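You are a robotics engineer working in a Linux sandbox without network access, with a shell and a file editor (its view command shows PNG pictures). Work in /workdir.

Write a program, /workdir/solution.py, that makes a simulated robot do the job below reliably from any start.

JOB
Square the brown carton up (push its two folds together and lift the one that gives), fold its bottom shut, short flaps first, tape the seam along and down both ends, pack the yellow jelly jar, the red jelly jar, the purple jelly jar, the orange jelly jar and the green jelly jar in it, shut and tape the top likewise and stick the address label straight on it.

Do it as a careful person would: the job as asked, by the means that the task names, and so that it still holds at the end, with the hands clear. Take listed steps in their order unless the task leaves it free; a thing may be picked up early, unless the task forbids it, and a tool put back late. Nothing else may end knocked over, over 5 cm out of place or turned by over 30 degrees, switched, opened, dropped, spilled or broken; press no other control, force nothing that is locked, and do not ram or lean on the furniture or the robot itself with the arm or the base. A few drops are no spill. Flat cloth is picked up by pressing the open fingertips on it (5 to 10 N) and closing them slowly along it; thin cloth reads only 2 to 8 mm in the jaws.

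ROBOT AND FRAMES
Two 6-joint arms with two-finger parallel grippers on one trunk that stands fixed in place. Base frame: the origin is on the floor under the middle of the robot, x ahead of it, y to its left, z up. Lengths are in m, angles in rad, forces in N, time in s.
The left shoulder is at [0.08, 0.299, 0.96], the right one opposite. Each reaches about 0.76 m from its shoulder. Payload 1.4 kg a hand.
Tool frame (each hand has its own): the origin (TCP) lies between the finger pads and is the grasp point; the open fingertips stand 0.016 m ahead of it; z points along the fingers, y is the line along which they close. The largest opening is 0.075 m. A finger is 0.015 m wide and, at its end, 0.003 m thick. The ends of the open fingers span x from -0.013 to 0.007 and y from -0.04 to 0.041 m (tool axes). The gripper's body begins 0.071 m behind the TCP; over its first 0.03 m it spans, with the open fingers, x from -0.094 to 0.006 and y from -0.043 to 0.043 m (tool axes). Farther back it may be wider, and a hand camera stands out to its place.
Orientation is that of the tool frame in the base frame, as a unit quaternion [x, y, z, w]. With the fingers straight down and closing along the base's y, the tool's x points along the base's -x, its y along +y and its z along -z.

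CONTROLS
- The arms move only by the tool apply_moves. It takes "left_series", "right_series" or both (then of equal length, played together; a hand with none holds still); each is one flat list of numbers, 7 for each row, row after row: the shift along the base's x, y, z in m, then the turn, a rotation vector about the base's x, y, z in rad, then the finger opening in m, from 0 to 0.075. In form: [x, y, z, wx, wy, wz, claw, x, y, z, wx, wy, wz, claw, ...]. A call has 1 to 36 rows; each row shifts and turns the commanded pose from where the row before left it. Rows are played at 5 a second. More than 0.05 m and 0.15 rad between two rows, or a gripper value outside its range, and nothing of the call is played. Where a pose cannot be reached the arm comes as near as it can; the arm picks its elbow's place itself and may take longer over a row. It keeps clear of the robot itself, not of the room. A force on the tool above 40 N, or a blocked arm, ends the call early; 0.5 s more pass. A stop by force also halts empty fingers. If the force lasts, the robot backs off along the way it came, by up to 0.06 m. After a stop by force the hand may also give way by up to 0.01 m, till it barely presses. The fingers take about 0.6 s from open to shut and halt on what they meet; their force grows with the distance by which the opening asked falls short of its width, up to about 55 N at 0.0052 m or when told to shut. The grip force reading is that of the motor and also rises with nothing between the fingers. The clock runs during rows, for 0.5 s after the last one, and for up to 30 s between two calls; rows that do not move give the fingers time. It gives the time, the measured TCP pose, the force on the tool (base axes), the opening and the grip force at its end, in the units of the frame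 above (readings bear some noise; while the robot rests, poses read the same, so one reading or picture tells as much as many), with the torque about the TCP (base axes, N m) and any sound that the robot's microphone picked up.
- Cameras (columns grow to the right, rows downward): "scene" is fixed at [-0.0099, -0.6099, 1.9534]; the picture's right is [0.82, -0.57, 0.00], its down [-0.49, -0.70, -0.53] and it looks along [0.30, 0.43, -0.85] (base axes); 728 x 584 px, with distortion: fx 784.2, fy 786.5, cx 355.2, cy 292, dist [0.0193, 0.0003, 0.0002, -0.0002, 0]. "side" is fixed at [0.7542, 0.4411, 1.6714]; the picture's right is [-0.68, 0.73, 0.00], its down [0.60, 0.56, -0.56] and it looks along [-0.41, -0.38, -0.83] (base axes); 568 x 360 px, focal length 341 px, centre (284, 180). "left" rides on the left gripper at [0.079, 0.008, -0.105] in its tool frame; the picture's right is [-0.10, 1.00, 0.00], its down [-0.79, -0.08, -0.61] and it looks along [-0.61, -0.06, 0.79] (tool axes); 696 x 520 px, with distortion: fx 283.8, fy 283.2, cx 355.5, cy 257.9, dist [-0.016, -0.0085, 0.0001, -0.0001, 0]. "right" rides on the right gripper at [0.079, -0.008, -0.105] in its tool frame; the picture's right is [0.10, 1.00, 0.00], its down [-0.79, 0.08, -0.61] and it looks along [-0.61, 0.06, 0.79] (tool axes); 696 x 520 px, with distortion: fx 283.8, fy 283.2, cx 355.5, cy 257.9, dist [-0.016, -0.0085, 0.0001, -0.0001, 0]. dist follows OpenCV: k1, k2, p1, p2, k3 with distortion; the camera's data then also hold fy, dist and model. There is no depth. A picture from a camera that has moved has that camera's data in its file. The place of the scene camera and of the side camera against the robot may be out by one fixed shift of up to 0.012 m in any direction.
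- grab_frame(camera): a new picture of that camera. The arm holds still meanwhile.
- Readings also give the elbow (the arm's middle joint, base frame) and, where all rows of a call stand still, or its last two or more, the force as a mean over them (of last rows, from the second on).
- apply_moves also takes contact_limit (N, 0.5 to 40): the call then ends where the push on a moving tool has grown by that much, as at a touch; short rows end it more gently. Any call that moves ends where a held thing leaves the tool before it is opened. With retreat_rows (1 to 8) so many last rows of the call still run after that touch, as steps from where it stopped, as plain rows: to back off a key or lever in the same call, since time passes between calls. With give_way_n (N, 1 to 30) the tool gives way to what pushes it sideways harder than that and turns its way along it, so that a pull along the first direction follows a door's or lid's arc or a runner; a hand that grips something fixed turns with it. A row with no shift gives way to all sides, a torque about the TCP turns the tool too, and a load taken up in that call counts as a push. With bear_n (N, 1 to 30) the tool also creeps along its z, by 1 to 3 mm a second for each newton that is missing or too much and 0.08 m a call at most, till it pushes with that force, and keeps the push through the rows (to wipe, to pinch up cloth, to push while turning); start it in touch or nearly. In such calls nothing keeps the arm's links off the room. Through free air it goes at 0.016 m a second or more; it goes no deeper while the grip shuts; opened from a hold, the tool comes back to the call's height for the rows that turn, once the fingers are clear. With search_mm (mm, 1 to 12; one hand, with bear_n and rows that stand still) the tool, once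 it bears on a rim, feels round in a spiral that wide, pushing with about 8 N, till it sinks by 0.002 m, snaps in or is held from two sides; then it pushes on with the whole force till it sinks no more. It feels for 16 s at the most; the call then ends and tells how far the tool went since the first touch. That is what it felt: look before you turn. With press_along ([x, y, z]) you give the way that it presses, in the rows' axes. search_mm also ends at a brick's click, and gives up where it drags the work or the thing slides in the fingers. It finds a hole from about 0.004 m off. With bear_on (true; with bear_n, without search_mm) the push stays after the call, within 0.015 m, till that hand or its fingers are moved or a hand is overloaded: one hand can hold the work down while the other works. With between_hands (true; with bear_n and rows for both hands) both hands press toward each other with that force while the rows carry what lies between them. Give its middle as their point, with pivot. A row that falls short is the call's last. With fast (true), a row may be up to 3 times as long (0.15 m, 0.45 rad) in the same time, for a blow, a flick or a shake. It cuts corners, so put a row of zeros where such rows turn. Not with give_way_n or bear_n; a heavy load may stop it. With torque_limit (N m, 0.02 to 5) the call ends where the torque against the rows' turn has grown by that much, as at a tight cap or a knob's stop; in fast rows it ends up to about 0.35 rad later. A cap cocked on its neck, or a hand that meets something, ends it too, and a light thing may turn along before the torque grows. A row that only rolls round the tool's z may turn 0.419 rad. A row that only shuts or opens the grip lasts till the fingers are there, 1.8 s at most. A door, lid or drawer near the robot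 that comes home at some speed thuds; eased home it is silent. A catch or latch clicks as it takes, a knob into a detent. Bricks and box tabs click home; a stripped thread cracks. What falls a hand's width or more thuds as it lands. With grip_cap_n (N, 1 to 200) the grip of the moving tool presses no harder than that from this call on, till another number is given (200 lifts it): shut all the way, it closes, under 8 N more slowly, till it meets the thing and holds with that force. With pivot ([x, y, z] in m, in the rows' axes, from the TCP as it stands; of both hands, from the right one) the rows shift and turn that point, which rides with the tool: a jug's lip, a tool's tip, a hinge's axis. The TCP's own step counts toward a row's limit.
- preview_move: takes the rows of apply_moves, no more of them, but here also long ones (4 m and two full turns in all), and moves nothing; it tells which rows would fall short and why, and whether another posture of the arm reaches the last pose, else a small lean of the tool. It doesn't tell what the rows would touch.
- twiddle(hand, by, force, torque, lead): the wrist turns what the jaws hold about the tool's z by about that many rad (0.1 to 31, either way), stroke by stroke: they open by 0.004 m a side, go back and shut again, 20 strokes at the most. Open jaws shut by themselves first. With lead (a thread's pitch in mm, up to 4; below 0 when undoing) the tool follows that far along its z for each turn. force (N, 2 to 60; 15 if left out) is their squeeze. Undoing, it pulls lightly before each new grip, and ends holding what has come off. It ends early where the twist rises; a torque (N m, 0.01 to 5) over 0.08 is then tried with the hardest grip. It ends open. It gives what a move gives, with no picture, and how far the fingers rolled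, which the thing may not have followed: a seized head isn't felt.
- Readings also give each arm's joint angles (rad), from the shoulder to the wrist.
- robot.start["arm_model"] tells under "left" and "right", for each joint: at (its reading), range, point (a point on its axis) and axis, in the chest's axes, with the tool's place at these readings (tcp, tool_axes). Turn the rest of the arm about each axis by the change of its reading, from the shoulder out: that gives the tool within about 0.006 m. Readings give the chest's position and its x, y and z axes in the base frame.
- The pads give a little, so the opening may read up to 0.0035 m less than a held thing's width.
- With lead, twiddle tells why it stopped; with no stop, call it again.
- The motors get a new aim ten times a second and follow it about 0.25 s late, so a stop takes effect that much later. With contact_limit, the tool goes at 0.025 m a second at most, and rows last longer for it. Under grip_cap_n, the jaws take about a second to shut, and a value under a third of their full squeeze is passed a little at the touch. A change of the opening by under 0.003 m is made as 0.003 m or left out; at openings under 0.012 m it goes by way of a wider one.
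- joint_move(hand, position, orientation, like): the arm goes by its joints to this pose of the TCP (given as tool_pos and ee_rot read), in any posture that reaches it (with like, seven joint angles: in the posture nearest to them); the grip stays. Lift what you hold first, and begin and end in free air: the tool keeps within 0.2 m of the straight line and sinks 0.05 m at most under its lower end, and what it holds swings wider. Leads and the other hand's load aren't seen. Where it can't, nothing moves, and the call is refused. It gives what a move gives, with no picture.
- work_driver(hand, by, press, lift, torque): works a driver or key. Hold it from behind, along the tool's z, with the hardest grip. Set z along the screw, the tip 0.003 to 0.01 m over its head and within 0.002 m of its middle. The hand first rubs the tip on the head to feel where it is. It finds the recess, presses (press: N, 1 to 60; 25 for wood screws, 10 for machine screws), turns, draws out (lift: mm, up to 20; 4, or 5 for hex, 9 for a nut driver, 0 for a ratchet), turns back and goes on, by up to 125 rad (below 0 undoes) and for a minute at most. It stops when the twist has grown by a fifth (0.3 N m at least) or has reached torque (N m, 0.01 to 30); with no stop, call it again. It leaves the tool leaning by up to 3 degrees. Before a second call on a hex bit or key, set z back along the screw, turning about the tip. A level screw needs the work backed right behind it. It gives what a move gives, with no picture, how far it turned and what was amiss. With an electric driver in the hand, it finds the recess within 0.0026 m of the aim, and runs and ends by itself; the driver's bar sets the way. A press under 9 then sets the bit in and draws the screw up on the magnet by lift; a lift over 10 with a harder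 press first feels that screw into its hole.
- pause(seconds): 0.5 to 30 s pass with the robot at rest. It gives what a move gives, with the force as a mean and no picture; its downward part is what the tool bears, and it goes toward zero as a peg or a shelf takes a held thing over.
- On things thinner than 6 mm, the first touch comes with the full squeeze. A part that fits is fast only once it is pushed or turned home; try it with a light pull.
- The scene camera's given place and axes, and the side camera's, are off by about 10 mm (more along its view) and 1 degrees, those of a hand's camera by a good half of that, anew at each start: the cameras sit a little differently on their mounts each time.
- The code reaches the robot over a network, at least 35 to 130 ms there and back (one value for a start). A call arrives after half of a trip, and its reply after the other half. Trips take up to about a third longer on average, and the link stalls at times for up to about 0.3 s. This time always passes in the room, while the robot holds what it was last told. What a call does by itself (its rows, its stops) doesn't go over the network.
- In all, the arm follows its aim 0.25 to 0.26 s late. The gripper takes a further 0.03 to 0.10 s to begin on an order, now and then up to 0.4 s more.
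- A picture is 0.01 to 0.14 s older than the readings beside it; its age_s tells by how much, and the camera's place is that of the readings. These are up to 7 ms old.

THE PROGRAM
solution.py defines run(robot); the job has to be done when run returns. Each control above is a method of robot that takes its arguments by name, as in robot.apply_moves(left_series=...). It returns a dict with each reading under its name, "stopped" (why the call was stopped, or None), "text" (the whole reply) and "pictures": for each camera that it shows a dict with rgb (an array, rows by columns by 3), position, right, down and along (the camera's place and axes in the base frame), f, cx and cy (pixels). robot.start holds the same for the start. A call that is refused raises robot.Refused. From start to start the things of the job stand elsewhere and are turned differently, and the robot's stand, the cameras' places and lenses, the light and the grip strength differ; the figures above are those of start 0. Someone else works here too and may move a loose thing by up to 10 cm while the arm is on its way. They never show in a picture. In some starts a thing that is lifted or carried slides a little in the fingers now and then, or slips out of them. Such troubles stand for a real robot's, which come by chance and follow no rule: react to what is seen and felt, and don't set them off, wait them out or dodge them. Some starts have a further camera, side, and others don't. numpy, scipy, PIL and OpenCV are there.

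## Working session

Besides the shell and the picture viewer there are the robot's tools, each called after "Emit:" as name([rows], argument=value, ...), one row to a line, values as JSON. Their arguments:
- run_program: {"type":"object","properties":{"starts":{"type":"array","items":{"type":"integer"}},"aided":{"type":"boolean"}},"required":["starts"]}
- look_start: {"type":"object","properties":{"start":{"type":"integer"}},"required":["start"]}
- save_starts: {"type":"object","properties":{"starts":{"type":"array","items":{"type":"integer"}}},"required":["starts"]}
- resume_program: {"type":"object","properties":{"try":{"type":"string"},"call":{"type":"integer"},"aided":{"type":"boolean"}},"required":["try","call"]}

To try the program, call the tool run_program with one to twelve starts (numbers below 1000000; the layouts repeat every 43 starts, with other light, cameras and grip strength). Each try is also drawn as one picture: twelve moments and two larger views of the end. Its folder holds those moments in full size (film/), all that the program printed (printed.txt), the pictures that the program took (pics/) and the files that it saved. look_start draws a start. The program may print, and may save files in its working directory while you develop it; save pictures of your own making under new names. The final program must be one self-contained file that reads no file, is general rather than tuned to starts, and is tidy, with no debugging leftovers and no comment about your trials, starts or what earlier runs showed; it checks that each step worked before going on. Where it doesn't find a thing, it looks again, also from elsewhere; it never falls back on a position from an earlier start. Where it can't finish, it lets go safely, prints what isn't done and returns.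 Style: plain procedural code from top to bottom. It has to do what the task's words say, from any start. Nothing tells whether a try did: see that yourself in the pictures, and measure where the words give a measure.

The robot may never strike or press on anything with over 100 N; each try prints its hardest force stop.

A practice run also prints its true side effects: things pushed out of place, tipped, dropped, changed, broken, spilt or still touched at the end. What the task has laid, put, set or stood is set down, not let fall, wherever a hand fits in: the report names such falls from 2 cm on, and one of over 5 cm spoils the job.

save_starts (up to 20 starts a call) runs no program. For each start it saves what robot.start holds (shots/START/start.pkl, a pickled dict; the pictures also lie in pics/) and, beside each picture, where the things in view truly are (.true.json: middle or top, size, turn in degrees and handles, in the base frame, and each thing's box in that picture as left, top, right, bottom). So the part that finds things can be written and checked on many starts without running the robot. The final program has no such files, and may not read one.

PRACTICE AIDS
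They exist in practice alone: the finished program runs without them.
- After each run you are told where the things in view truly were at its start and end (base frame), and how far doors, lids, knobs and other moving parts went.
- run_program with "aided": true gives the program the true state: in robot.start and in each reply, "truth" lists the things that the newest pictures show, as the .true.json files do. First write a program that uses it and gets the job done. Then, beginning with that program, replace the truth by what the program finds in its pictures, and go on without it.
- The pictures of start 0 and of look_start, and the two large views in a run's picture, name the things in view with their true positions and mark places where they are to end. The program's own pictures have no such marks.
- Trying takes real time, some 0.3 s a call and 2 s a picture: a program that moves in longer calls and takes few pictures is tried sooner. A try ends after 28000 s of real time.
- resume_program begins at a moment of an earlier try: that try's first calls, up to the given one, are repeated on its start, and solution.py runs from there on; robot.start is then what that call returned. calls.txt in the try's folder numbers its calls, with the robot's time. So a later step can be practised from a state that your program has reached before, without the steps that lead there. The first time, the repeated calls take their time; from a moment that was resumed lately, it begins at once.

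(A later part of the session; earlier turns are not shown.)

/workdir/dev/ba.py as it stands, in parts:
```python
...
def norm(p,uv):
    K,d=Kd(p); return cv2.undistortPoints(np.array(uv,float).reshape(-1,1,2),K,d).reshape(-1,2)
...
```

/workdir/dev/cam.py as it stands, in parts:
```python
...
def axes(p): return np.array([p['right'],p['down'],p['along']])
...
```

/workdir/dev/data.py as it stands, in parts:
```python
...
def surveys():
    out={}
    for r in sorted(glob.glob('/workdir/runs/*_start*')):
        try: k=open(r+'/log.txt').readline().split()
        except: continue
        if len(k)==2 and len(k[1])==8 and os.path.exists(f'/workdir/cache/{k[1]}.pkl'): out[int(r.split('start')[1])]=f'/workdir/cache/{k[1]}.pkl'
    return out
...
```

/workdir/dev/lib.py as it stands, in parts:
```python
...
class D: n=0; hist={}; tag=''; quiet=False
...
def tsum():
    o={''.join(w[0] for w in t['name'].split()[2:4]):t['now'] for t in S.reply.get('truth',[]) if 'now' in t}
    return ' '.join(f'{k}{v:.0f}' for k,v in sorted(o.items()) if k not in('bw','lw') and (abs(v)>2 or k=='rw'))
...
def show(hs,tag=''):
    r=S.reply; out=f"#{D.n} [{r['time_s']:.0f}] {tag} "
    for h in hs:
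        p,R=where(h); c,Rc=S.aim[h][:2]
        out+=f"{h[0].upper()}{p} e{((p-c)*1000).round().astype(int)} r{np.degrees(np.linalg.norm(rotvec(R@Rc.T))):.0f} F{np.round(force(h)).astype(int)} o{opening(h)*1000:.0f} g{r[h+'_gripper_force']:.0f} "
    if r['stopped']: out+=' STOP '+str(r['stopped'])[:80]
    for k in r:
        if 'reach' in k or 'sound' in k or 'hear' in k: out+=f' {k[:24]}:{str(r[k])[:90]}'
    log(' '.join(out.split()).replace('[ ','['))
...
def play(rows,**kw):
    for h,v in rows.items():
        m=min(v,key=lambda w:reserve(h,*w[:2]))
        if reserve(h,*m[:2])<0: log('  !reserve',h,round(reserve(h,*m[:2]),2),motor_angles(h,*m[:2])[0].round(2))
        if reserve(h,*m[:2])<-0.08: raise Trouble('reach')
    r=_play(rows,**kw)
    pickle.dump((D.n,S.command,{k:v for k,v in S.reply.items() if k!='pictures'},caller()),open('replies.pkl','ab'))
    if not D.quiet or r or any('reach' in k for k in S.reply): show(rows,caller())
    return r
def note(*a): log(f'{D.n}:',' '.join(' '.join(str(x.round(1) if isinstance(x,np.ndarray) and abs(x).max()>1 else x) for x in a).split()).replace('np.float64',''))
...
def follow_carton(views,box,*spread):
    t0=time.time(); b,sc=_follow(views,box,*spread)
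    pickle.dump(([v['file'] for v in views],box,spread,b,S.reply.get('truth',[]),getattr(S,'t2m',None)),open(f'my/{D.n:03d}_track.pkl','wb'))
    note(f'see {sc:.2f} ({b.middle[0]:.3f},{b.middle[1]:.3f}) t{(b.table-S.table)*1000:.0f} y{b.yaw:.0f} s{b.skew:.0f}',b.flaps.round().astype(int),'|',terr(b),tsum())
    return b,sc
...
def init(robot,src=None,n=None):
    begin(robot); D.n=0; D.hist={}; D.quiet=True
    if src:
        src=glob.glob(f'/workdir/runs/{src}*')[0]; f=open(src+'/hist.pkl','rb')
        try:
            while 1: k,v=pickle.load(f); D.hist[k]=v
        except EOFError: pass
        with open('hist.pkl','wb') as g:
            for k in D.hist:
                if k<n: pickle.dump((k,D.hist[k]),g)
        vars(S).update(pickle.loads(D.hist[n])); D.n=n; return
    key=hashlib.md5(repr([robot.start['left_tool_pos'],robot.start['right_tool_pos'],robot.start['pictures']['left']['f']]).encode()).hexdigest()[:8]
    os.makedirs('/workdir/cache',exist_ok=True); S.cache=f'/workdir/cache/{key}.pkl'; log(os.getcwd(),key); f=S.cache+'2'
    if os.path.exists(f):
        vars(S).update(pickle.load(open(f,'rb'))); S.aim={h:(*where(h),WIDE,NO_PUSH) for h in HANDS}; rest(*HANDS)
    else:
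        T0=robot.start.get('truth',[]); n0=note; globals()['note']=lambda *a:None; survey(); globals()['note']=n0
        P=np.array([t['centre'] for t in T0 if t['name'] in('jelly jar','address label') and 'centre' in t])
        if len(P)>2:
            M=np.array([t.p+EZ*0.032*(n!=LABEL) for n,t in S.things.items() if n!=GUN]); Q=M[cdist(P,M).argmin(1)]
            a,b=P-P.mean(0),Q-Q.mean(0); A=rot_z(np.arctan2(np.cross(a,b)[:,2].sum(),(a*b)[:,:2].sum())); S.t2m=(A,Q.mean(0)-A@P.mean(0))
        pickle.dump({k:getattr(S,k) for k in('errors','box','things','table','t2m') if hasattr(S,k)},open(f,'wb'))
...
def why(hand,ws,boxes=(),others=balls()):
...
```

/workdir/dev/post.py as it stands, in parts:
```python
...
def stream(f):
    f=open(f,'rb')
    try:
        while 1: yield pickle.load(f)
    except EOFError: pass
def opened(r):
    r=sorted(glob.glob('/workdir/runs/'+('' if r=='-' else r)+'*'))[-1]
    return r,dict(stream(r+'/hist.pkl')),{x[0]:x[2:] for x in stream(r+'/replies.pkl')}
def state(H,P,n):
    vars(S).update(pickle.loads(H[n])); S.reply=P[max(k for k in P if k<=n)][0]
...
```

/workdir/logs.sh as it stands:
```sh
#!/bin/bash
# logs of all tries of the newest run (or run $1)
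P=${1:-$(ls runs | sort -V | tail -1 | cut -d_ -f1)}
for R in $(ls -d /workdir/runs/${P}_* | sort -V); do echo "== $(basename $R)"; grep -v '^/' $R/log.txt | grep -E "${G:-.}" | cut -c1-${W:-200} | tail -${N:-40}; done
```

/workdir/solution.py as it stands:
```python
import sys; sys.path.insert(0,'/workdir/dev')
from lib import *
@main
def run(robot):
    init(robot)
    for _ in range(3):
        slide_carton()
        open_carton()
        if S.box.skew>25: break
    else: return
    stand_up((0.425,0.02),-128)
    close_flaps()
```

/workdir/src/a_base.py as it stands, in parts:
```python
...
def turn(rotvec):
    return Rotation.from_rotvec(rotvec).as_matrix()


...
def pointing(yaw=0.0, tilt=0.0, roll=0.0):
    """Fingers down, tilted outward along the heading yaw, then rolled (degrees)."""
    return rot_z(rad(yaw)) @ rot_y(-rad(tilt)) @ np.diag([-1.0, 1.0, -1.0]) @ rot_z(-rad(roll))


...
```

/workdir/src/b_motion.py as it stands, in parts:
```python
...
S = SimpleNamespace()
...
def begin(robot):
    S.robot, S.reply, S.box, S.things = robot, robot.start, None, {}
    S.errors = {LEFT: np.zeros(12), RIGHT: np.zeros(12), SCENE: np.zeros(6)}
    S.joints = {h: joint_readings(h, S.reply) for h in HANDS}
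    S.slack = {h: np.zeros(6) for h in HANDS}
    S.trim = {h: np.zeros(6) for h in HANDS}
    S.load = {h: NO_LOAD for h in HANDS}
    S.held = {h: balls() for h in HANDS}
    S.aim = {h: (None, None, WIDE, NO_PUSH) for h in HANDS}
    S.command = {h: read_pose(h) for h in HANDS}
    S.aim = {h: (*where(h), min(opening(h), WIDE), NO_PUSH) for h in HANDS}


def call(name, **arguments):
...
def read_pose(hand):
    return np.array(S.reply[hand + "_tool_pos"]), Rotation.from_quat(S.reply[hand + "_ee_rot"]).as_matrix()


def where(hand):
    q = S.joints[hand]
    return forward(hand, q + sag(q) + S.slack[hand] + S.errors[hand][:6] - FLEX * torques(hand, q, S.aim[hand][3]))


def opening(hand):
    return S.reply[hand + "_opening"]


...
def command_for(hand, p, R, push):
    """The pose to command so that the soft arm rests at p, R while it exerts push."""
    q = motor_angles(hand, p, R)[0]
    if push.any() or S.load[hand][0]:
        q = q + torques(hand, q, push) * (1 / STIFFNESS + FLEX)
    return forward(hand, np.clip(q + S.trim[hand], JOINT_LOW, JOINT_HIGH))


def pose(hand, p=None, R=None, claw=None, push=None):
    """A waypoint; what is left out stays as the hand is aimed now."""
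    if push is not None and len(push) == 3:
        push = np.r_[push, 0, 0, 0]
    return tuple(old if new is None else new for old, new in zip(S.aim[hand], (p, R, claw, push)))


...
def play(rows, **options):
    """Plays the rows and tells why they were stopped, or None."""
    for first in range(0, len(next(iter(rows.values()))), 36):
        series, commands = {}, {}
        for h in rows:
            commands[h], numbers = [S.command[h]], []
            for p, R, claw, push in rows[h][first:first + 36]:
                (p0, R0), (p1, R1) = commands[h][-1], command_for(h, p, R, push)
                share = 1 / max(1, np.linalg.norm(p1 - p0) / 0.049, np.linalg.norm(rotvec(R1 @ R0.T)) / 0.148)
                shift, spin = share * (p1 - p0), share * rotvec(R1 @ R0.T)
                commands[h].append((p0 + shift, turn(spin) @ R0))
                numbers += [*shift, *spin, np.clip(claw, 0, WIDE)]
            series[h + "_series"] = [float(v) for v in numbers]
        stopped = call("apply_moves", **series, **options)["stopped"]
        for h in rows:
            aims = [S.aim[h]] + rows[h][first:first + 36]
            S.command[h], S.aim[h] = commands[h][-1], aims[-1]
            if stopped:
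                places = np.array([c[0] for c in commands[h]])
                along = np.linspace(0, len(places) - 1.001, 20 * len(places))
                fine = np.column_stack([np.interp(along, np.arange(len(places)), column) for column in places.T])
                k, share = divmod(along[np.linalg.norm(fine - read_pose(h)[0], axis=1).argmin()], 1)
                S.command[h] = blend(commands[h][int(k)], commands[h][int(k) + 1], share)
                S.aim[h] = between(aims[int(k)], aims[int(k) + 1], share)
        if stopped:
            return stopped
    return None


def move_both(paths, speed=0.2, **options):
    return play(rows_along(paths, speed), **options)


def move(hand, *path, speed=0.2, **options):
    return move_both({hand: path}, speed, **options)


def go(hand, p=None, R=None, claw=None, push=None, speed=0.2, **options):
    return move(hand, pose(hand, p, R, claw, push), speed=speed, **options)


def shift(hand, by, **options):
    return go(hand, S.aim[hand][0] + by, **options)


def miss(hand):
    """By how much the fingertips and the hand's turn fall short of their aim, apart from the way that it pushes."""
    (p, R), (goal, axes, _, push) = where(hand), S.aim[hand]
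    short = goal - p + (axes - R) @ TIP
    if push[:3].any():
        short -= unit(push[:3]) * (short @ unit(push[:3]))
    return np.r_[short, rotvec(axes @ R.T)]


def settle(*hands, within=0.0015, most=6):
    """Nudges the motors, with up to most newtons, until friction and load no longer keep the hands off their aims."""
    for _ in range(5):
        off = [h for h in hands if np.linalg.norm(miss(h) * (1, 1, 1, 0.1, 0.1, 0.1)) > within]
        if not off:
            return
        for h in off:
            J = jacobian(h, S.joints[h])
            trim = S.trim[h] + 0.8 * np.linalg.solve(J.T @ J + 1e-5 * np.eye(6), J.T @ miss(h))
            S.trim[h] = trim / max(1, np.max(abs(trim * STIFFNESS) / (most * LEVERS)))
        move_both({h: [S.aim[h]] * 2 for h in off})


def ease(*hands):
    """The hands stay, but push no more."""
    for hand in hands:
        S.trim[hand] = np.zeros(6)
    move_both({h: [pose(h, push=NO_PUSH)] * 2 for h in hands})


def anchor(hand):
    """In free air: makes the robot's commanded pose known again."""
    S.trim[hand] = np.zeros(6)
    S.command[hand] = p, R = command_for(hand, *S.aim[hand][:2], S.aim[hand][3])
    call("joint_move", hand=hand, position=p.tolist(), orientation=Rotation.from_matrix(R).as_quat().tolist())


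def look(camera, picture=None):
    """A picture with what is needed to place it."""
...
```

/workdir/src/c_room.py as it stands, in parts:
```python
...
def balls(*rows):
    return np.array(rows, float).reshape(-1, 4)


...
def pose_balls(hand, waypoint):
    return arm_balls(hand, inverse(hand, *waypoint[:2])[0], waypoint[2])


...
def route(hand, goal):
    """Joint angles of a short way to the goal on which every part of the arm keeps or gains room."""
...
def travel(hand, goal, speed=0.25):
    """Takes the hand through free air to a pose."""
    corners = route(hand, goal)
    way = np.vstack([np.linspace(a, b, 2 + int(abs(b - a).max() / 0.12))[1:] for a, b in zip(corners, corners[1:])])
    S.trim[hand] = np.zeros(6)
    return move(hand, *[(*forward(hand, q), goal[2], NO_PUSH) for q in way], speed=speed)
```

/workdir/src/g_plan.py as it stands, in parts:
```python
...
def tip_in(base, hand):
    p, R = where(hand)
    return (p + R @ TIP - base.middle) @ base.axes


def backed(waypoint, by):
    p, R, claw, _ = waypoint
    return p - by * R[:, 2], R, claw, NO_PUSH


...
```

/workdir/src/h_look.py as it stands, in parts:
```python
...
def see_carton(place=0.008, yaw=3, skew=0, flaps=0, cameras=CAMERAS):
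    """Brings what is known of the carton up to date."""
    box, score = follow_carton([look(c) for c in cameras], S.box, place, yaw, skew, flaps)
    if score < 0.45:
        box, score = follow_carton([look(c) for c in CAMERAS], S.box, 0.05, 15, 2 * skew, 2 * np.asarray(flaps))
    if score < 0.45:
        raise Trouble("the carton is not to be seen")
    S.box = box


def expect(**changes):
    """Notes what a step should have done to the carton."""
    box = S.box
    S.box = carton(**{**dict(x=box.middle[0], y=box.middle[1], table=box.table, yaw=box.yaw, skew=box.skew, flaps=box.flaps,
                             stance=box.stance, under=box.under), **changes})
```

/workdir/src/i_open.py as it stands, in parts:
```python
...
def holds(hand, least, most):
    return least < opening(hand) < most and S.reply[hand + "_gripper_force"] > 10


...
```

Emit:
run_program(starts=[17,0], aided=true)

```text
start 17: the program ran to its end; ended at 205 s after 111 calls; force stops 0; side effects: pc carton is still touched; pc carton left bottom is still touched; pc carton front bottom is still touched; picture: runs/106_start17/film.png
truly, at the start (base frame, m): brown carton middle [0.445, 0.085, 0.742], turned -90.0 degrees; jelly jar middle [0.331, 0.439, 0.772], turned 65.0 degrees; brown carton inside top [0.4, 0.085, 0.818], turned -90.0 degrees; jelly jar middle [0.409, 0.342, 0.772], turned -115.0 degrees; jelly jar middle [0.426, 0.441, 0.772], turned -154.0 degrees; jelly jar middle [0.51, -0.43, 0.772], turned -110.0 degrees; jelly jar middle [0.369, -0.496, 0.772], turned 27.0 degrees; address label middle [0.54, 0.305, 0.815], turned -90.0 degrees; red tape gun middle [0.489, -0.303, 0.769], turned 5.0 degrees; parcel twine middle [0.61, -0.49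, 0.778], turned -90.0 degrees; brown carton right bottom flap middle [0.36, -0.1, 0.744], turned to -0.0 degrees (shut 90.0, open 0.0); gift tag box middle [0.57, 0.535, 0.755], turned -82.0 degrees; brown carton right wall middle [0.445, -0.1, 0.744], turned to 2.0 degrees (shut 90.0, open 0.0); brown carton back bottom flap middle [0.356, -0.065, 0.751], turned to 0.0 degrees (shut 90.0, open 0.0); brown carton back wall middle [0.445, -0.065, 0.751], turned to 178.0 degrees (shut 90.0, open 0.0); label feeder middle [0.566, 0.305, 0.777], turned -90.0 degrees
truly, at the end (base frame, m): brown carton middle [0.398, 0.037, 0.866], turned -132.0 degrees; jelly jar middle [0.331, 0.439, 0.772], turned 65.0 degrees; brown carton inside top [0.455, -0.014, 0.911], turned -132.0 degrees; jelly jar middle [0.409, 0.342, 0.772], turned -115.0 degrees; jelly jar middle [0.426, 0.441, 0.772], turned -154.0 degrees; jelly jar middle [0.51, -0.43, 0.772], turned -110.0 degrees; jelly jar middle [0.369, -0.496, 0.772], turned 27.0 degrees; address label middle [0.54, 0.305, 0.815], turned -90.0 degrees; brown carton left bottom flap middle [0.503, 0.041, 0.912], turned to 92.1 degrees (shut 90.0, open 0.0); brown carton front bottom flap middle [0.404, 0.031, 0.954], turned to 13.2 degrees (shut 90.0, open 0.0); brown carton left wall middle [0.529, 0.069, 0.866], turned to 89.4 degrees (shut 90.0, open 0.0); brown carton back bottom flap middle [0.499, -0.055, 0.951], turned to 26.9 degrees (shut 90.0, open 0.0); brown carton right bottom flap middle [0.406, -0.07, 0.917], turned to 84.9 degrees (shut 90.0, open 0.0); brown carton back wall middle [0.512, -0.066, 0.866], turned to 90.6 degrees (shut 90.0, open 0.0); brown carton right wall middle [0.38, -0.098, 0.866], turned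 to 89.4 degrees (shut 90.0, open 0.0); brown carton front top flap middle [0.398, 0.037, 0.778], turned to 0.3 degrees (shut 90.0, open 0.0)
truly, parts that move: brown carton right bottom flap turns from 90 (shut) to 0 (open) degrees: -0 at the start, -1.6 to 90.4 on the way, 84.9 at the end; brown carton right wall turns from 90 (shut) to 0 (open) degrees: 2 at the start, 2 to 90.8 on the way, 89.4 at the end; brown carton back bottom flap turns from 90 (shut) to 0 (open) degrees: 0 at the start, -7.6 to 66.3 on the way, 26.9 at the end; brown carton back wall turns from 90 (shut) to 0 (open) degrees: 178 at the start, 70.2 to 178 on the way, 90.6 at the end; brown carton left bottom flap turns from 90 (shut) to 0 (open) degrees: 0 at the start, 0 to 94.6 on the way, 92.1 at the end; brown carton front bottom flap turns from 90 (shut) to 0 (open) degrees: 0 at the start, -1.5 to 35.3 on the way, 13.2 at the end; brown carton left wall turns from 90 (shut) to 0 (open) degrees: 2 at the start, 2 to 109.8 on the way, 89.4 at the end; brown carton left top flap turns from 90 (shut) to 0 (open) degrees: 0 at the start, -0.6 to 0 on the way, -0.6 at the end

start 0: the program ran to its end; ended at 199 s after 104 calls; force stops 0; side effects: pc carton front bottom is still touched; picture: runs/106_start0/film.png
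truly, at the start (base frame, m): brown carton middle [0.471, 0.103, 0.742], turned -99.0 degrees; jelly jar middle [0.396, 0.29, 0.772], turned 55.0 degrees; brown carton inside top [0.427, 0.11, 0.818], turned -99.0 degrees; jelly jar middle [0.346, 0.448, 0.772], turned -96.0 degrees; jelly jar middle [0.46, 0.433, 0.772], turned 130.0 degrees; jelly jar middle [0.391, -0.45, 0.772], turned 171.0 degrees; jelly jar middle [0.492, -0.428, 0.772], turned 122.0 degrees; address label middle [0.542, 0.301, 0.815], turned -89.0 degrees; brown carton left bottom flap middle [0.393, 0.151, 0.748], turned to 0.0 degrees (shut 90.0, open 0.0); brown carton front bottom flap middle [0.383, 0.117, 0.742], turned to 0.0 degrees (shut 90.0, open 0.0); brown carton left wall middle [0.477, 0.138, 0.748], turned to 2.0 degrees (shut 90.0, open 0.0); label feeder middle [0.568, 0.302, 0.777], turned -89.0 degrees; red tape gun middle [0.499, -0.254, 0.769], turned 5.0 degrees; brown carton left top flap middle [0.561, 0.124, 0.748], turned to 0.0 degrees (shut 90.0, open 0.0); parcel twine middle [0.61, -0.44, 0.778], turned -90.0 degrees; brown carton front top flap middle [0.559, 0.089, 0.742], turned to 0.0 degrees (shut 90.0, open 0.0)
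truly, at the end (base frame, m): brown carton middle [0.375, 0.06, 0.866], turned -129.0 degrees; jelly jar middle [0.396, 0.29, 0.772], turned 55.0 degrees; brown carton inside top [0.435, 0.012, 0.911], turned -129.0 degrees; jelly jar middle [0.346, 0.448, 0.772], turned -96.0 degrees; jelly jar middle [0.46, 0.433, 0.772], turned 130.0 degrees; jelly jar middle [0.391, -0.45, 0.772], turned 171.0 degrees; jelly jar middle [0.492, -0.428, 0.772], turned 122.0 degrees; address label middle [0.542, 0.301, 0.815], turned -89.0 degrees; brown carton left bottom flap middle [0.48, 0.069, 0.915], turned to 88.3 degrees (shut 90.0, open 0.0); brown carton front bottom flap middle [0.402, 0.039, 0.935], turned to 63.0 degrees (shut 90.0, open 0.0); brown carton back bottom flap middle [0.471, -0.019, 0.942], turned to 50.4 degrees (shut 90.0, open 0.0); brown carton left wall middle [0.505, 0.098, 0.867], turned to 89.2 degrees (shut 90.0, open 0.0); brown carton right bottom flap middle [0.389, -0.046, 0.915], turned to 87.6 degrees (shut 90.0, open 0.0); brown carton back wall middle [0.494, -0.038, 0.867], turned to 90.8 degrees (shut 90.0, open 0.0); brown carton right wall middle [0.365, -0.076, 0.867], turned to 89.2 degrees (shut 90.0, open 0.0); brown carton left top flap middle [0.506, 0.099, 0.782], turned to -1.3 degrees (shut 90.0, open 0.0)
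truly, parts that move: brown carton left bottom flap turns from 90 (shut) to 0 (open) degrees: 0 at the start, 0 to 92.7 on the way, 88.3 at the end; brown carton front bottom flap turns from 90 (shut) to 0 (open) degrees: 0 at the start, -3.3 to 90.2 on the way, 63 at the end; brown carton left wall turns from 90 (shut) to 0 (open) degrees: 2 at the start, 2 to 107.5 on the way, 89.2 at the end; brown carton left top flap turns from 90 (shut) to 0 (open) degrees: 0 at the start, -1.3 to 0 on the way, -1.3 at the end; brown carton front top flap turns from 90 (shut) to 0 (open) degrees: 0 at the start, -0.2 to 1.6 on the way, -0.2 at the end; brown carton back bottom flap turns from 90 (shut) to 0 (open) degrees: 0 at the start, -14 to 90.3 on the way, 50.4 at the end; brown carton right bottom flap turns from 90 (shut) to 0 (open) degrees: -0 at the start, -1.6 to 90 on the way, 87.6 at the end; brown carton right wall turns from 90 (shut) to 0 (open) degrees: 2 at the start, 2 to 89.6 on the way, 89.2 at the end
```

```bash
cd /workdir && G='FAIL|see|lip|roof|flap|#' N=14 ./logs.sh; python3 dev/post.py 106_start17 52 111 | cut -c1-170
```

```text
== 106_start0
15: see 0.60 (0.406,0.036) t-0 y-99 s2 [0 0 0 0] | err[1 0 1] y0.7 t0
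28: see 0.70 (0.416,0.037) t-0 y-94 s41 [ 1 -1 -1 -3] | err[0 0 0] y0.3 t0 rw41
28: see 0.31 (0.412,0.023) t-1 y-95 s2 [2 1 2 0] | err[-3 -1 2] y-0.3 t0 rw41
32: see 0.67 (0.416,0.037) t0 y-94 s41 [ 0 -1 -2 -2] | err[1 1 0] y-0.0 t0 rw41
35: flap 0.0027 55.4
45: see 0.59 (0.470,0.047) t3 y-128 s50 [1 5 5 0] | err[-1 -3 2] y0.6 t91 rw49
59: see 0.46 (0.427,0.014) t1 y-130 s87 [84 0 5 -1] | err[0 6 2] y-4.1 t90 bb-3 fb-3 lb33 rw81
65: see 0.51 (0.424,0.017) t1 y-127 s87 [88 82 7 -6] | err[0 3 2] y-0.8 t90 bb-11 lb32 rb66 rw83
72: see 0.60 (0.423,0.015) t3 y-127 s87 [93 88 4 -5] | err[1 1 4] y0.2 t90 bb-6 lb91 rb86 rw87
74: far flap 0.0026 55.0
88: roof [ -6. -16.7 -0. ]
92: see 0.57 (0.425,0.012) t3 y-128 s87 [90 90 93 93] | err[-3 2 4] y-1.0 t90 bb90 fb90 lb90 rb90 rw90
101: roof [-58.2 -31.2 7.8]
104: see 0.48 (0.430,0.015) t1 y-128 s87 [90 90 92 88] | err[-7 2 2] y0.9 t90 bb50 fb63 lb88 rb88 rw89
== 106_start17
33: see 0.70 (0.409,0.041) t0 y-89 s44 [ 0 -1 -2 -2] | err[2 1 0] y0.7 t0 rw45
33: see 0.32 (0.405,0.025) t-1 y-90 s2 [ 3 -2 0 -1] | err[-2 -1 3] y-0.8 t0 rw45
36: see 0.67 (0.408,0.043) t1 y-89 s45 [ 1 -1 -1 -1] | err[0 2 1] y0.5 t0 rw45
39: flap 0.0026 56.4
49: see 0.58 (0.462,0.047) t1 y-128 s56 [ 1 0 -1 -1] | err[1 1 0] y1.1 t90 rw56
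63: see 0.58 (0.424,0.026) t0 y-128 s89 [75 1 -2 -1] | err[6 3 1] y0.3 t90 lb74 rw87
69: see 0.61 (0.425,0.031) t1 y-128 s89 [87 94 -1 -1] | err[4 2 2] y0.3 t90 lb87 rb86 rw87
76: see 0.59 (0.425,0.033) t0 y-128 s89 [97 92 0 -2] | err[2 2 2] y0.5 t90 lb95 rb89 rw87
78: far flap 0.0026 56.2
#90 [182] press_roof L[0.403 0.049 0.921] e[-27 7 -29] r9 F[2 -3 2] o50 g0 STOP stopped in row 2 (left hand): the held thing left the tool; the commanded pose i
92: roof [ 1.9 -27.9 -6.1]
96: see 0.56 (0.444,0.016) t1 y-128 s89 [90 90 91 92] | err[1 2 2] y-0.1 t90 bb28 fb13 lb82 rb86 rw89
108: roof [-58.7 -25.3 -5.6]
111: see 0.52 (0.466,0.001) t-0 y-129 s89 [90 90 94 89] | err[0 0 1] y1.0 t90 bb27 fb13 lb92 rb85 rw89
52 fold_left_fl L[-108 38 55] e[-7 -1 -1] r1 F[-2 -4 0] o0 R[17 77 49] e[-2 -1 6] r1 F[-1 0 1] o3 | err[16 3 0] y0.1 t90 lb14 rw84
53 fold_left_fl L[-96 39 55] e[-10 0 3] r2 F[-5 4 4] o0 | err[-2 3 1] y0.1 t90 lb21 rw91
54 fold_left_fl L[-85 40 46] e[-13 1 3] r2 F[-4 4 4] o0 | err[-2 3 1] y0.1 t90 lb34 rw91
55 fold_left_fl L[-71 41 35] e[-10 2 3] r1 F[-3 1 4] o0 | err[-2 3 1] y0.1 t90 lb51 rw91
56 fold_left_fl L[-63 41 22] e[-9 2 4] r1 F[-2 1 3] o0 | err[-2 3 1] y0.1 t90 lb67 rw91
57 fold_left_fl L[-59 41 9] e[-9 2 7] r2 F[-2 0 4] o0 | err[-2 3 1] y0.1 t90 lb80 rw91
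58 fold_left_fl L[-88 9 10] e[4 9 13] r3 F[1 2 10] o0 R[17 75 49] e[-2 -2 6] r1 F[-1 0 1] o3 | err[9 6 1] y0.1 t90 lb72 rw87
59 let_go_of_fl R[18 76 48] e[-1 -1 4] r1 F[-2 1 1] o30 | err[9 6 1] y0.1 t90 lb74 rw87
60 let_go_of_fl L[-88 8 9] e[4 8 12] r3 F[1 0 9] o0 R[43 76 98] e[-1 -2 0] r0 F[1 -2 -2] o30 | err[9 6 1] y0.1 t90 lb74 rw87
64 travel L[-85 11 4] e[5 7 6] r2 F[2 0 7] o0 R[139 2 59] e[-1 2 1] r0 F[1 1 -2] o0 | err[6 4 1] y1.3 t90 lb84 rw87
65 fold_right_f L[-89 10 3] e[1 6 5] r2 F[1 1 8] o0 R[56 4 9] e[-9 4 14] r3 F[0 0 5] o0 | err[9 4 2] y0.3 t90 lb86 rb83 rw87
66 fold_right_f R[79 1 5] e[-2 1 8] r1 F[-1 1 10] o0 | err[9 4 2] y0.3 t90 lb86 rb86 rw87
70 hold_short_f L[-84 -14 56] e[1 1 -4] r1 F[-2 1 0] o0 R[83 4 5] e[-3 2 8] r1 F[0 0 9] o0 | err[5 3 2] y0.3 t90 lb51 rb86 rw87
71 hold_short_f L[-41 -28 58] e[-2 0 -1] r1 F[0 3 1] o75 R[84 4 4] e[-2 1 7] r1 F[0 0 10] o0 | err[5 3 2] y0.3 t90 lb51 rb86 rw87
72 hold_short_f L[-8 -30 -6] e[-8 -2 -1] r2 F[-2 0 3] o75 R[84 5 2] e[-2 3 5] r1 F[-1 -1 9] o0 | err[4 3 2] y0.3 t90 lb94 rb90 rw87
73 hold_short_f R[150 18 57] e[0 -2 -3] r0 F[-1 0 -1] o40 | err[4 3 2] y0.3 t90 lb95 rb89 rw87
77 bend_far_fla R[76 75 44] e[3 -2 -3] r1 F[3 -1 1] o40 | err[2 2 2] y0.5 t90 lb95 rb89 rw87
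78 bend_far_fla R[75 76 44] e[2 -1 -2] r1 F[2 0 0] o3 | err[2 2 2] y0.5 t90 lb95 rb89 rw87
79 bend_far_fla R[75 46 32] e[0 1 0] r0 F[1 1 3] o3 | err[2 2 2] y0.5 t90 bb44 lb95 rb89 rw87
80 bend_near_fl L[-1 -67 96] e[-1 1 -4] r1 F[0 -2 -2] o75 | err[2 2 2] y0.5 t90 bb44 lb84 rb89 rw87
81 bend_near_fl L[-12 -56 72] e[-2 1 0] r0 F[-1 2 1] o75 | err[3 1 2] y1.5 t90 bb44 lb84 rb89 rw87
82 settle L[-11 -59 71] e[-1 -1 -1] r0 F[0 1 1] o75 | err[3 1 2] y1.5 t90 bb44 lb84 rb89 rw87
83 settle L[-10 -57 71] e[0 0 -1] r0 F[0 4 2] o75 | err[3 1 2] y1.5 t90 bb44 lb84 rb89 rw87
84 bend_near_fl L[-6 -8 58] e[4 -11 9] r1 F[2 -9 5] o75 R[77 50 31] e[2 5 -1] r1 F[-3 4 3] o3 | err[2 -5 1] y2.5 t90 bb46 fb29 lb86 rb87 rw89
85 close_flaps L[-6 -5 48] e[4 -5 6] r1 F[1 -4 12] o75 | err[1 -6 2] y3.5 t90 bb46 fb35 lb86 rb87 rw89
86 close_flaps R[76 46 31] e[0 2 -1] r1 F[-2 1 -1] o14 | err[1 -6 2] y3.5 t90 bb46 fb35 lb86 rb87 rw89
87 close_flaps R[123 43 46] e[-3 -2 2] r1 F[-3 0 -1] o14 | err[1 -6 2] y3.5 t90 bb46 fb35 lb86 rb87 rw89
88 press_roof L[-6 -15 29] e[4 -15 -6] r4 F[1 -4 10] o75 | err[1 -9 2] y3.5 t90 bb66 fb32 lb88 rb88 rw89
89 press_roof L[1 -22 -6] e[11 -22 -31] r8 F[0 -6 2] o63 | err[0 -24 2] y2.5 t90 bb30 fb16 lb83 rb86 rw89
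90 press_roof L[2 -28 -4] e[12 -28 -29] r9 F[1 4 2] o50 | err[0 -25 2] y0.5 t90 bb28 fb12 lb82 rb86 rw89 STOP
91 press_roof L[2 -28 -6] e[12 -28 -11] r7 F[1 3 10] o53 | err[-1 -23 2] y0.5 t89 bb28 fb13 lb82 rb86 rw89
92 press_roof | err[-1 -23 2] y0.5 t89 bb28 fb13 lb82 rb86 rw89
93 close_flaps R[152 42 93] e[-3 -3 -1] r1 F[-1 -1 -1] o14 | err[-1 -23 2] y0.5 t89 bb28 fb13 lb82 rb86 rw89
97 close_flaps L[-61 -2 78] e[4 -2 13] r2 F[1 2 1] o75 | err[2 -24 2] y0.9 t90 bb27 fb14 lb82 rb86 rw89
98 settle L[-65 -1 71] e[0 -1 6] r1 F[0 5 2] o75 | err[2 -24 2] y0.9 t90 bb27 fb14 lb82 rb86 rw89
99 settle L[-65 -1 69] e[0 -1 4] r0 F[0 2 1] o75 | err[2 -24 2] y0.9 t90 bb27 fb14 lb82 rb86 rw89
100 settle R[150 19 94] e[-3 -2 0] r1 F[-1 0 -1] o14 | err[2 -24 2] y0.9 t90 bb27 fb14 lb82 rb86 rw89
101 settle L[-65 -1 67] e[0 -1 2] r0 F[1 -3 0] o75 | err[3 -25 2] y0.9 t90 bb27 fb14 lb82 rb86 rw89
102 settle L[-65 0 67] e[0 0 2] r0 F[0 -2 -2] o75 | err[3 -25 2] y0.9 t90 bb27 fb14 lb82 rb86 rw89
103 close_flaps L[-57 -24 2] e[8 -24 -40] r9 F[1 -4 1] o75 | err[2 -24 2] y0.9 t90 bb27 fb14 lb86 rb86 rw89
104 press_roof L[-57 -26 -2] e[8 -26 -37] r8 F[1 -6 3] o50 | err[2 -27 2] y1.9 t90 bb27 fb14 lb90 rb86 rw89
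105 press_roof L[-57 -26 -4] e[8 -26 -29] r8 F[-1 2 9] o50 | err[2 -27 2] y1.9 t90 bb27 fb14 lb93 rb85 rw89
106 press_roof L[-58 -25 -5] e[7 -25 -20] r7 F[1 3 14] o50 | err[2 -27 2] y1.9 t90 bb27 fb14 lb92 rb85 rw89
107 press_roof | err[2 -27 2] y1.9 t90 bb27 fb13 lb92 rb85 rw89
108 press_roof | err[2 -27 2] y1.9 t90 bb27 fb13 lb92 rb85 rw89
```

```bash
cd /workdir && python3 - <<'E'
import sys; sys.path.insert(0,'dev')
from post import *
seen={}
for r in sorted(glob.glob('/workdir/runs/*')):
    if not os.path.exists(r+'/replies.pkl'): continue
    for x in stream(r+'/replies.pkl'):
        rep=x[2] if len(x)>2 else x[-1]
        if not isinstance(rep,dict): continue
        import re
        if rep.get('stopped'): seen.setdefault(re.sub(r'[-\d.]+','#',rep['stopped']),rep['stopped'])
        for k in rep:
            if 'reach' in k: seen.setdefault(re.sub(r'[-\d.]+','#',str(rep[k]))[:70],k+' => '+str(rep[k]))
            seen.setdefault('key '+k,None)
for k,v in seen.items():
    if v: print(v[:330])
print([k[4:] for k,v in seen.items() if not v])
E
```

```text
right hand out of reach, approached as far as the arm can => row 2 (row 2: the arm would meet the other arm; short by 0.007 m and 0.0 rad)
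right hand out of reach, approached as far as the arm can => row 5 (row 5: the arm would meet the robot's body; short by 0.009 m and 0.07 rad)
stopped in row 4 (right hand): the arm was blocked (forearm on the robot's body); the commanded pose is now the measured one
stopped in row 1 (left hand): the held thing left the tool; the commanded pose is now the measured one
stopped in row 16 (right hand): the force on the tool passed its limit at 54 N (the readings are from after the stop); the commanded pose is now the measured one
right hand out of reach, approached as far as the arm can => row 3 (row 3: joint 4 at its end (1 is at the shoulder); short by 0.009 m and 0.017 rad)
['stopped', 'text', 'time_s', 'left_tool_pos', 'left_ee_rot', 'left_ft_force', 'left_torque', 'left_opening', 'left_gripper_force', 'left_joint angles', 'left_elbow', 'right_tool_pos', 'right_ee_rot', 'right_ft_force', 'right_torque', 'right_opening', 'right_gripper_force', 'right_joint angles', 'right_elbow', "left joints allow a turn about the tool's z of", "right joints allow a turn about the tool's z of", 'chest position', 'chest axes', 'truth', 'the left forearm leant on something, up to 6 N', 'the left forearm leant on something, up to 16 N', 'left_mean force', 'right_mean force', 'right hand out of reach, approached as far as the arm can', 'the right forearm leant on something, up to 11 N', 'the right forearm leant on something, up to 19 N', 'stops so far', 'stopped in row 4 (right hand)', 'the right forearm leant on something, up to 20 N', 'the right forearm leant on something, up to 22 N', 'the left forearm leant on something, up to 5 N', 'the left forearm leant on something, up to 4 N', 'left hand out of reach, approached as far as the arm can', 'stopped in row 1 (left hand)', 'stopped in row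 2 (left hand)', 'heard', 'stopped in row 16 (right hand)', 'the right forearm leant on something, up to 4 N', 'the right forearm leant on something, up to 5 N', 'the right forearm leant on something, up to 14 N', 'the right forearm leant on something, up to 7 N', 'the right forearm leant on something, up to 10 N', 'the left forearm leant on something, up to 15 N', 'the left forearm leant on something, up to 14 N', 'the left forearm leant on something, up to 8 N', 'the left forearm leant on something, up to 11 N']
```

```bash
cd /workdir && cat > src/j_close.py <<'E'


# ---------------------------------------------------------------- folding the flaps shut

LEFT_FLAP, RIGHT_FLAP, NEAR_FLAP, FAR_FLAP = range(4)
CREASE_MOMENT, FLAP_REST = (0.33, 0.33, 0.49, 0.49), 50
ACROSS_FLAT, ACROSS_WIDE, ENDWISE = pointing(90, 33, 90), pointing(90, 25), pointing(180, 55)
NEAR_CORNER, STRADDLE, ROOF_FORCE = 0.036, -0.028, 16


def at(u, w, z, R, claw=0.0, push=(0, 0, 0)):
    return on(S.box, (u, w, z), R, claw, push)


def on_flap(flap, angle, r, along, R, claw=0.0, press=0.0, off=0.0):
    """Fingertips on the outside of a flap that stands at this angle, r from its crease; of open jaws, the outer one."""
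    out, a = (-EX, EX, -EY, EY)[flap], rad(angle)
    crease = out * HALF_LENGTH - CARD * EZ + along * EY if flap < NEAR_FLAP else out * HALF_WIDTH + along * EX
    face, lies = out * np.cos(a) + EZ * np.sin(a), EZ * np.cos(a) - out * np.sin(a)
    inward = -R[:, 1] * np.sign(R[:, 1] @ out) * claw / 2
    return at(*crease + r * lies + (0.005 + off) * face + inward, R, claw, -press * face)


def set_flap(flap, angle):
    expect(flaps=np.where(np.arange(4) == flap, angle, S.box.flaps))


def braced(hand, path):
    """The hand's path, and one on which the other hand stays and takes up its level push."""
    p, R, claw, push = S.aim[OTHER[hand]]
    against = [np.r_[w[3][:2], 0, np.cross(w[0] - p, w[3][:3] * (1, 1, 0)) * (holds(OTHER[hand], 0.001, 0.006), ) * 3] for w in path]
    return {hand: path, OTHER[hand]: [(p, R, claw, push - a) for a in against]}


def fold(hand, flap, *touch):
    """The fingertips follow a flap round its crease till it lies shut."""
    start = S.box.flaps[flap]
    move(hand, on_flap(flap, start, *touch, off=0.012), on_flap(flap, start, *touch, off=-0.002), speed=0.06)
    path = [on_flap(flap, a, *touch, press=CREASE_MOMENT[flap] / touch[0] * min(1, (a - start) / (15 if start < 10 else 30)))
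            for a in np.linspace(start, 90, 8)[1:]]
    move_both(braced(hand, path), speed=0.04)
    settle(hand, within=0.003, firm=True)
    note("fold", flap, tip_in(S.box, hand) * 1000, tsum())
    set_flap(flap, 90)


def unfold(hand, flap, *touch):
    """Lets the flap spring up, and stops clear of it."""
    S.trim[hand] = np.zeros(6)
    move(hand, on_flap(flap, FLAP_REST, *touch, off=0.015), speed=0.06)
    set_flap(flap, FLAP_REST)


def square_up():
    """While the right hand holds the far wall, the left one pushes the left flap round till the corners are square."""
    def pusher(skew, off, press):
        a = rad(skew)
        out = vec(-np.sin(a), np.cos(a), 0)
        return at(*vec(-HALF_LENGTH - NEAR_CORNER * np.cos(a), HALF_WIDTH - NEAR_CORNER * np.sin(a), 0.058) + off * out, ACROSS_FLAT, 0.0, -press * out)

    skew = S.box.skew
    middle = S.box.middle + S.box.axes @ (HALF_WIDTH * vec(np.cos(rad(skew)), np.sin(rad(skew)) - 1, 0))
    standing = S.box
    expect(x=middle[0], y=middle[1], skew=90)
    squared, first, S.box = S.box, pusher(skew, 0.04, 0), standing
    travel(LEFT, first)
    S.box = squared
    move(LEFT, pusher(skew, 0.006, 0), pusher((skew + 85) / 2, 0.006, 2), pusher(85, 0.006, 2), speed=0.05)


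def let_go_of_flap(away):
    ease(RIGHT)
    move(RIGHT, *[pose(RIGHT, claw=0.02)] * 3)
    shift(RIGHT, away, speed=0.08)


def fold_short_flaps():
    """Each flap is folded by its end and then held by its root, where the other hand will not be."""
    square_up()
    fold(LEFT, LEFT_FLAP, 0.06, HALF_WIDTH - NEAR_CORNER, ACROSS_FLAT)
    unfold(LEFT, LEFT_FLAP, 0.055, 0.02, ACROSS_FLAT)
    move(LEFT, on_flap(LEFT_FLAP, FLAP_REST, 0.05, 0, ACROSS_WIDE, off=0.025), speed=0.1)
    fold(LEFT, LEFT_FLAP, 0.032, 0, ACROSS_WIDE)
    let_go_of_flap(0.012 * EZ - 0.05 * S.aim[RIGHT][1][:, 2])
    see_carton(0.008, 3, 1, (8, 4, 3, 3))
    travel(RIGHT, on_flap(RIGHT_FLAP, S.box.flaps[RIGHT_FLAP], 0.062, 0, ENDWISE, off=0.025))
    fold(RIGHT, RIGHT_FLAP, 0.062, 0, ENDWISE)
    unfold(RIGHT, RIGHT_FLAP, 0.04, 0, ENDWISE)
    fold(RIGHT, RIGHT_FLAP, 0.03, 0, ENDWISE)
    see_carton(0.005, 2, 0, (5, 5, 2, 2))
    unfold(LEFT, LEFT_FLAP, 0.045, 0, ACROSS_WIDE)
    move(LEFT, at(-0.085, -0.015, 0.06, ACROSS_WIDE), on_flap(LEFT_FLAP, FLAP_REST, 0.07, STRADDLE, ACROSS_WIDE, WIDE, off=0.02), speed=0.06)
    fold(LEFT, LEFT_FLAP, 0.072, STRADDLE, ACROSS_WIDE, WIDE)
    go(LEFT, S.aim[LEFT][0] - 0.005 * EZ, push=-7 * EZ, speed=0.03)
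    ease(RIGHT)
    move(RIGHT, at(0.1, 0, 0.02, ENDWISE), at(0.15, 0.02, 0.06, ENDWISE, 0.04), speed=0.07)
    see_carton(0.005, 2, 0, (5, 5, 2, 2))


def turn_far_flap(angle):
    (p, R), crease, u = where(RIGHT), S.box.middle + HALF_WIDTH * S.box.axes[:, 1], S.box.axes[:, 0]
    turns = np.linspace(0, rad(angle - S.box.flaps[FAR_FLAP]), 4)[1:]
    move(RIGHT, *[(crease + turn(u * a) @ (p - crease), turn(u * a) @ R, 0.0, np.r_[-2 * EZ, 0.35 * u]) for a in turns], speed=0.04)
    set_flap(FAR_FLAP, angle)


def fold_long_flaps():
    """The far flap is bent over the short ones first; the left hand ends holding both long flaps down near the left end."""
    R = pointing(180, 70)
    goal = at(*vec(0.088, 0.077, 0.052) + R @ TIP, R, 0.04)
    move(RIGHT, backed(goal, 0.06), goal, speed=0.08)
    move(RIGHT, *[pose(RIGHT, claw=0.0)] * 3)
    note("far flap", opening(RIGHT), S.reply["right_gripper_force"])
    turn_far_flap(42)
    ease(LEFT)
    move(LEFT, at(0, STRADDLE, 0.01, ACROSS_WIDE, WIDE), at(0, STRADDLE - 0.02, 0.05, ACROSS_WIDE, WIDE), at(0, STRADDLE - 0.04, 0.1, ACROSS_WIDE, WIDE), speed=0.06)
    touch = 0.06, 0.0, pointing(90, 35, -90)
    travel(LEFT, on_flap(NEAR_FLAP, S.box.flaps[NEAR_FLAP], *touch, off=0.025))
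    fold(LEFT, NEAR_FLAP, *touch)
    turn_far_flap(60)
    let_go_of_flap(S.box.axes @ (0.05, 0, 0.012))
    set_flap(FAR_FLAP, 27)
    see_carton(0.005, 2, 0, (0, 0, 3, 6))
    touch = 0.058, 0.07, pointing(205, 50)
    travel(RIGHT, on_flap(FAR_FLAP, S.box.flaps[FAR_FLAP], *touch, off=0.025))
    fold(RIGHT, FAR_FLAP, *touch)
    go(RIGHT, push=-12 * EZ)
    unfold(LEFT, NEAR_FLAP, 0.06, 0.0, pointing(90, 35, -90))
    touch = 0.056, -0.065, pointing(90, 8, -90), 0.036
    move(LEFT, on_flap(NEAR_FLAP, FLAP_REST, *touch, off=0.025), speed=0.1)
    see_carton(0.005, 2, 0, (0, 0, 6, 3))
    fold(LEFT, NEAR_FLAP, *touch)
    go(LEFT, push=-ROOF_FORCE * EZ)
    ease(RIGHT)
    shift(RIGHT, S.box.axes @ (0.04, 0.02, 0.06), speed=0.06)
    see_carton(0.005, 2, 0, (0, 0, 3, 3))
E
python3 - <<'E'
def sub(f,a,b):
    s=open(f).read(); assert s.count(a)==1,(f,a,s.count(a)); open(f,'w').write(s.replace(a,b))
import os; os.chdir('/workdir')
sub('src/j_close.py',"np.cross(w[0] - p, w[3][:3] * (1, 1, 0)) * (holds(OTHER[hand], 0.001, 0.006), ) * 3]","np.cross(w[0] - p, w[3][:3]) * EZ * holds(OTHER[hand], 0.001, 0.006)]")
f='src/b_motion.py'
sub(f,'''def miss(hand):
    """By how much the fingertips and the hand's turn fall short of their aim, apart from the way that it pushes."""''','''def miss(hand, firm=True):
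    """By how much the fingertips and the hand's turn fall short of their aim; along its push only if firm."""''')
sub(f,"    if push[:3].any():\n        short","    if push[:3].any() and not firm:\n        short")
sub(f,"def settle(*hands, within=0.0015, most=6):","def settle(*hands, within=0.0015, most=6, firm=False):")
sub(f,"np.linalg.norm(miss(h) * (1","np.linalg.norm(miss(h, firm) * (1")
sub(f,"J.T @ miss(h))","J.T @ miss(h, firm))")
sub(f,"    S.held = {h: balls() for h in HANDS}\n","    S.held = {h: balls() for h in HANDS}\n    S.adrift = set()\n")
s=open(f).read(); i=s.index('        stopped = call("apply_moves"'); j=s.index('def move_both(')
s=s[:i]+'''        stopped = call("apply_moves", **series, **options)["stopped"]
        for h in rows:
            aims = [S.aim[h]] + rows[h][first:first + 36]
            S.command[h], S.aim[h] = commands[h][-1], aims[-1]
            if stopped or any(key.startswith(h + " hand out of reach") for key in S.reply):
                S.adrift.add(h)
            if stopped:
                S.command[h] = read_pose(h)
                S.aim[h], S.trim[h] = (*where(h), aims[-1][2], NO_PUSH), np.zeros(6)
        if stopped:
            return stopped
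    return None


'''+s[j:]
open(f,'w').write(s)
sub(f,'''    S.trim[hand] = np.zeros(6)
    S.command[hand] = p, R = command_for(hand, *S.aim[hand][:2], S.aim[hand][3])
''','''    S.adrift.discard(hand)
    S.trim[hand], S.aim[hand] = np.zeros(6), (*where(hand), S.aim[hand][2], NO_PUSH)
    S.command[hand] = p, R = command_for(hand, *S.aim[hand][:2], NO_PUSH)
''')
sub('src/c_room.py','''    corners = route(hand, goal)
''','''    if hand in S.adrift:
        anchor(hand)
    corners = route(hand, goal)
''')
sub('src/h_look.py','''    box, score = follow_carton([look(c) for c in cameras], S.box, place, yaw, skew, flaps)
    if score < 0.45:''','''    expect(table=S.table)
    box, score = follow_carton([look(c) for c in cameras], S.box, place, yaw, skew, flaps)
    if score < 0.42:''')
sub('src/h_look.py','''    if score < 0.45:
        raise''','''    if score < 0.42:
        raise''')
sub('dev/lib.py',"any('reach' in k for k in S.reply)","any('reach' in k or 'leant' in k for k in S.reply)")
sub('dev/lib.py',"if 'reach' in k or 'sound' in k","if 'reach' in k or 'leant' in k or 'sound' in k")
sub('dev/lib.py',"{k[:24]}:","{k[:60] if 'leant' in k else k[:24]}:")
sub('dev/lib.py',"vars(S).update(pickle.loads(D.hist[n])); D.n=n","vars(S).update(pickle.loads(D.hist[n])); S.trim={h:v.copy() for h,v in S.trim.items()}; D.n=n")
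sub('solution.py',"close_flaps()","fold_short_flaps(); fold_long_flaps()")
E
python3 dev/dry.py
```

```text
end 0 160
fold.l[O-11 ] fold.r[O-11 ] ease.r[O-15 ] let_go_of_flap.r[r0.14 O-12 ] turn_far_flap.r[O-15 ]
```

```bash
cd /workdir && cat > /tmp/a.py <<'E'
import sys; sys.path.insert(0,'/workdir/dev')
from lib import *
from post import *
r,H,P=opened('106_start0'); state(H,P,72); S.held={h:balls() for h in HANDS}
R=pointing(180,70); g=at(*vec(0.088,0.077,0.052)+R@TIP,R,0.0); cr=S.box.middle+HALF_WIDTH*S.box.axes[:,1]; u=S.box.axes[:,0]
for ang in (42,60):
    Q=turn(u*rad(ang)); o=pose_balls(RIGHT,(cr+Q@(g[0]-cr),Q@g[1],0.0))
    for al in (0,-0.02):
        for Rl in ((90,35,-90),(80,35,-90),(70,35,-90),(90,35,90),(75,35,90)):
            ws=[on_flap(NEAR_FLAP,a,0.06,al,pointing(*Rl)) for a in ((0,45,90) if ang==42 else (90,))]
            print(ang,al,Rl,why(LEFT,ws,(),o))
E
python3 /tmp/a.py
```

```text
42 0 (90, 35, -90) r0.61j5 | r0.59j5 O8#35 | r0.59j5 O-11#17
42 0 (80, 35, -90) r0.42j5 | r0.40j5 O20#17 | r0.40j5 O-0#17
42 0 (70, 35, -90) r0.21j5 | r0.21j5 | r0.21j5 O13#17
42 0 (90, 35, 90) r0.62j5 | r0.61j5 | r0.60j5 O12#25
42 0 (75, 35, 90) r0.91j5 | r0.89j5 | r0.88j5
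42 -0.02 (90, 35, -90) r0.55j5 | r0.54j5 | r0.54j5 O8#17
42 -0.02 (80, 35, -90) r0.36j5 | r0.35j5 | r0.35j5 O16#17
42 -0.02 (70, 35, -90) r0.15j5 | r0.15j5 | r0.15j5
42 -0.02 (90, 35, 90) r0.68j5 | r0.66j5 | r0.65j5
42 -0.02 (75, 35, 90) r0.92j3 | r0.94j5 | r0.92j5
60 0 (90, 35, -90) r0.59j5 O-15#17
60 0 (80, 35, -90) r0.40j5 O-6#17
60 0 (70, 35, -90) r0.21j5 O6#17
60 0 (90, 35, 90) r0.60j5 O13#25
60 0 (75, 35, 90) r0.88j5
60 -0.02 (90, 35, -90) r0.54j5 O5#17
60 -0.02 (80, 35, -90) r0.35j5 O12#17
60 -0.02 (70, 35, -90) r0.15j5
60 -0.02 (90, 35, 90) r0.65j5
60 -0.02 (75, 35, 90) r0.92j5
```

```bash
cd /workdir && sed -i 's/pointing(90, 35, -90)/pointing(75, 35, 90)/g; s/    move(LEFT, on_flap(NEAR_FLAP, FLAP_REST, \*touch, off=0.025), speed=0.1)/    travel(LEFT, on_flap(NEAR_FLAP, FLAP_REST, *touch, off=0.025))/' src/j_close.py && time python3 dev/dry.py
```

```text
end 0 172
travel.r[r0.15 ] let_go_of_flap.r[r0.14 ]
real	0m7.151s
user	0m7.097s
sys	0m0.178s
```

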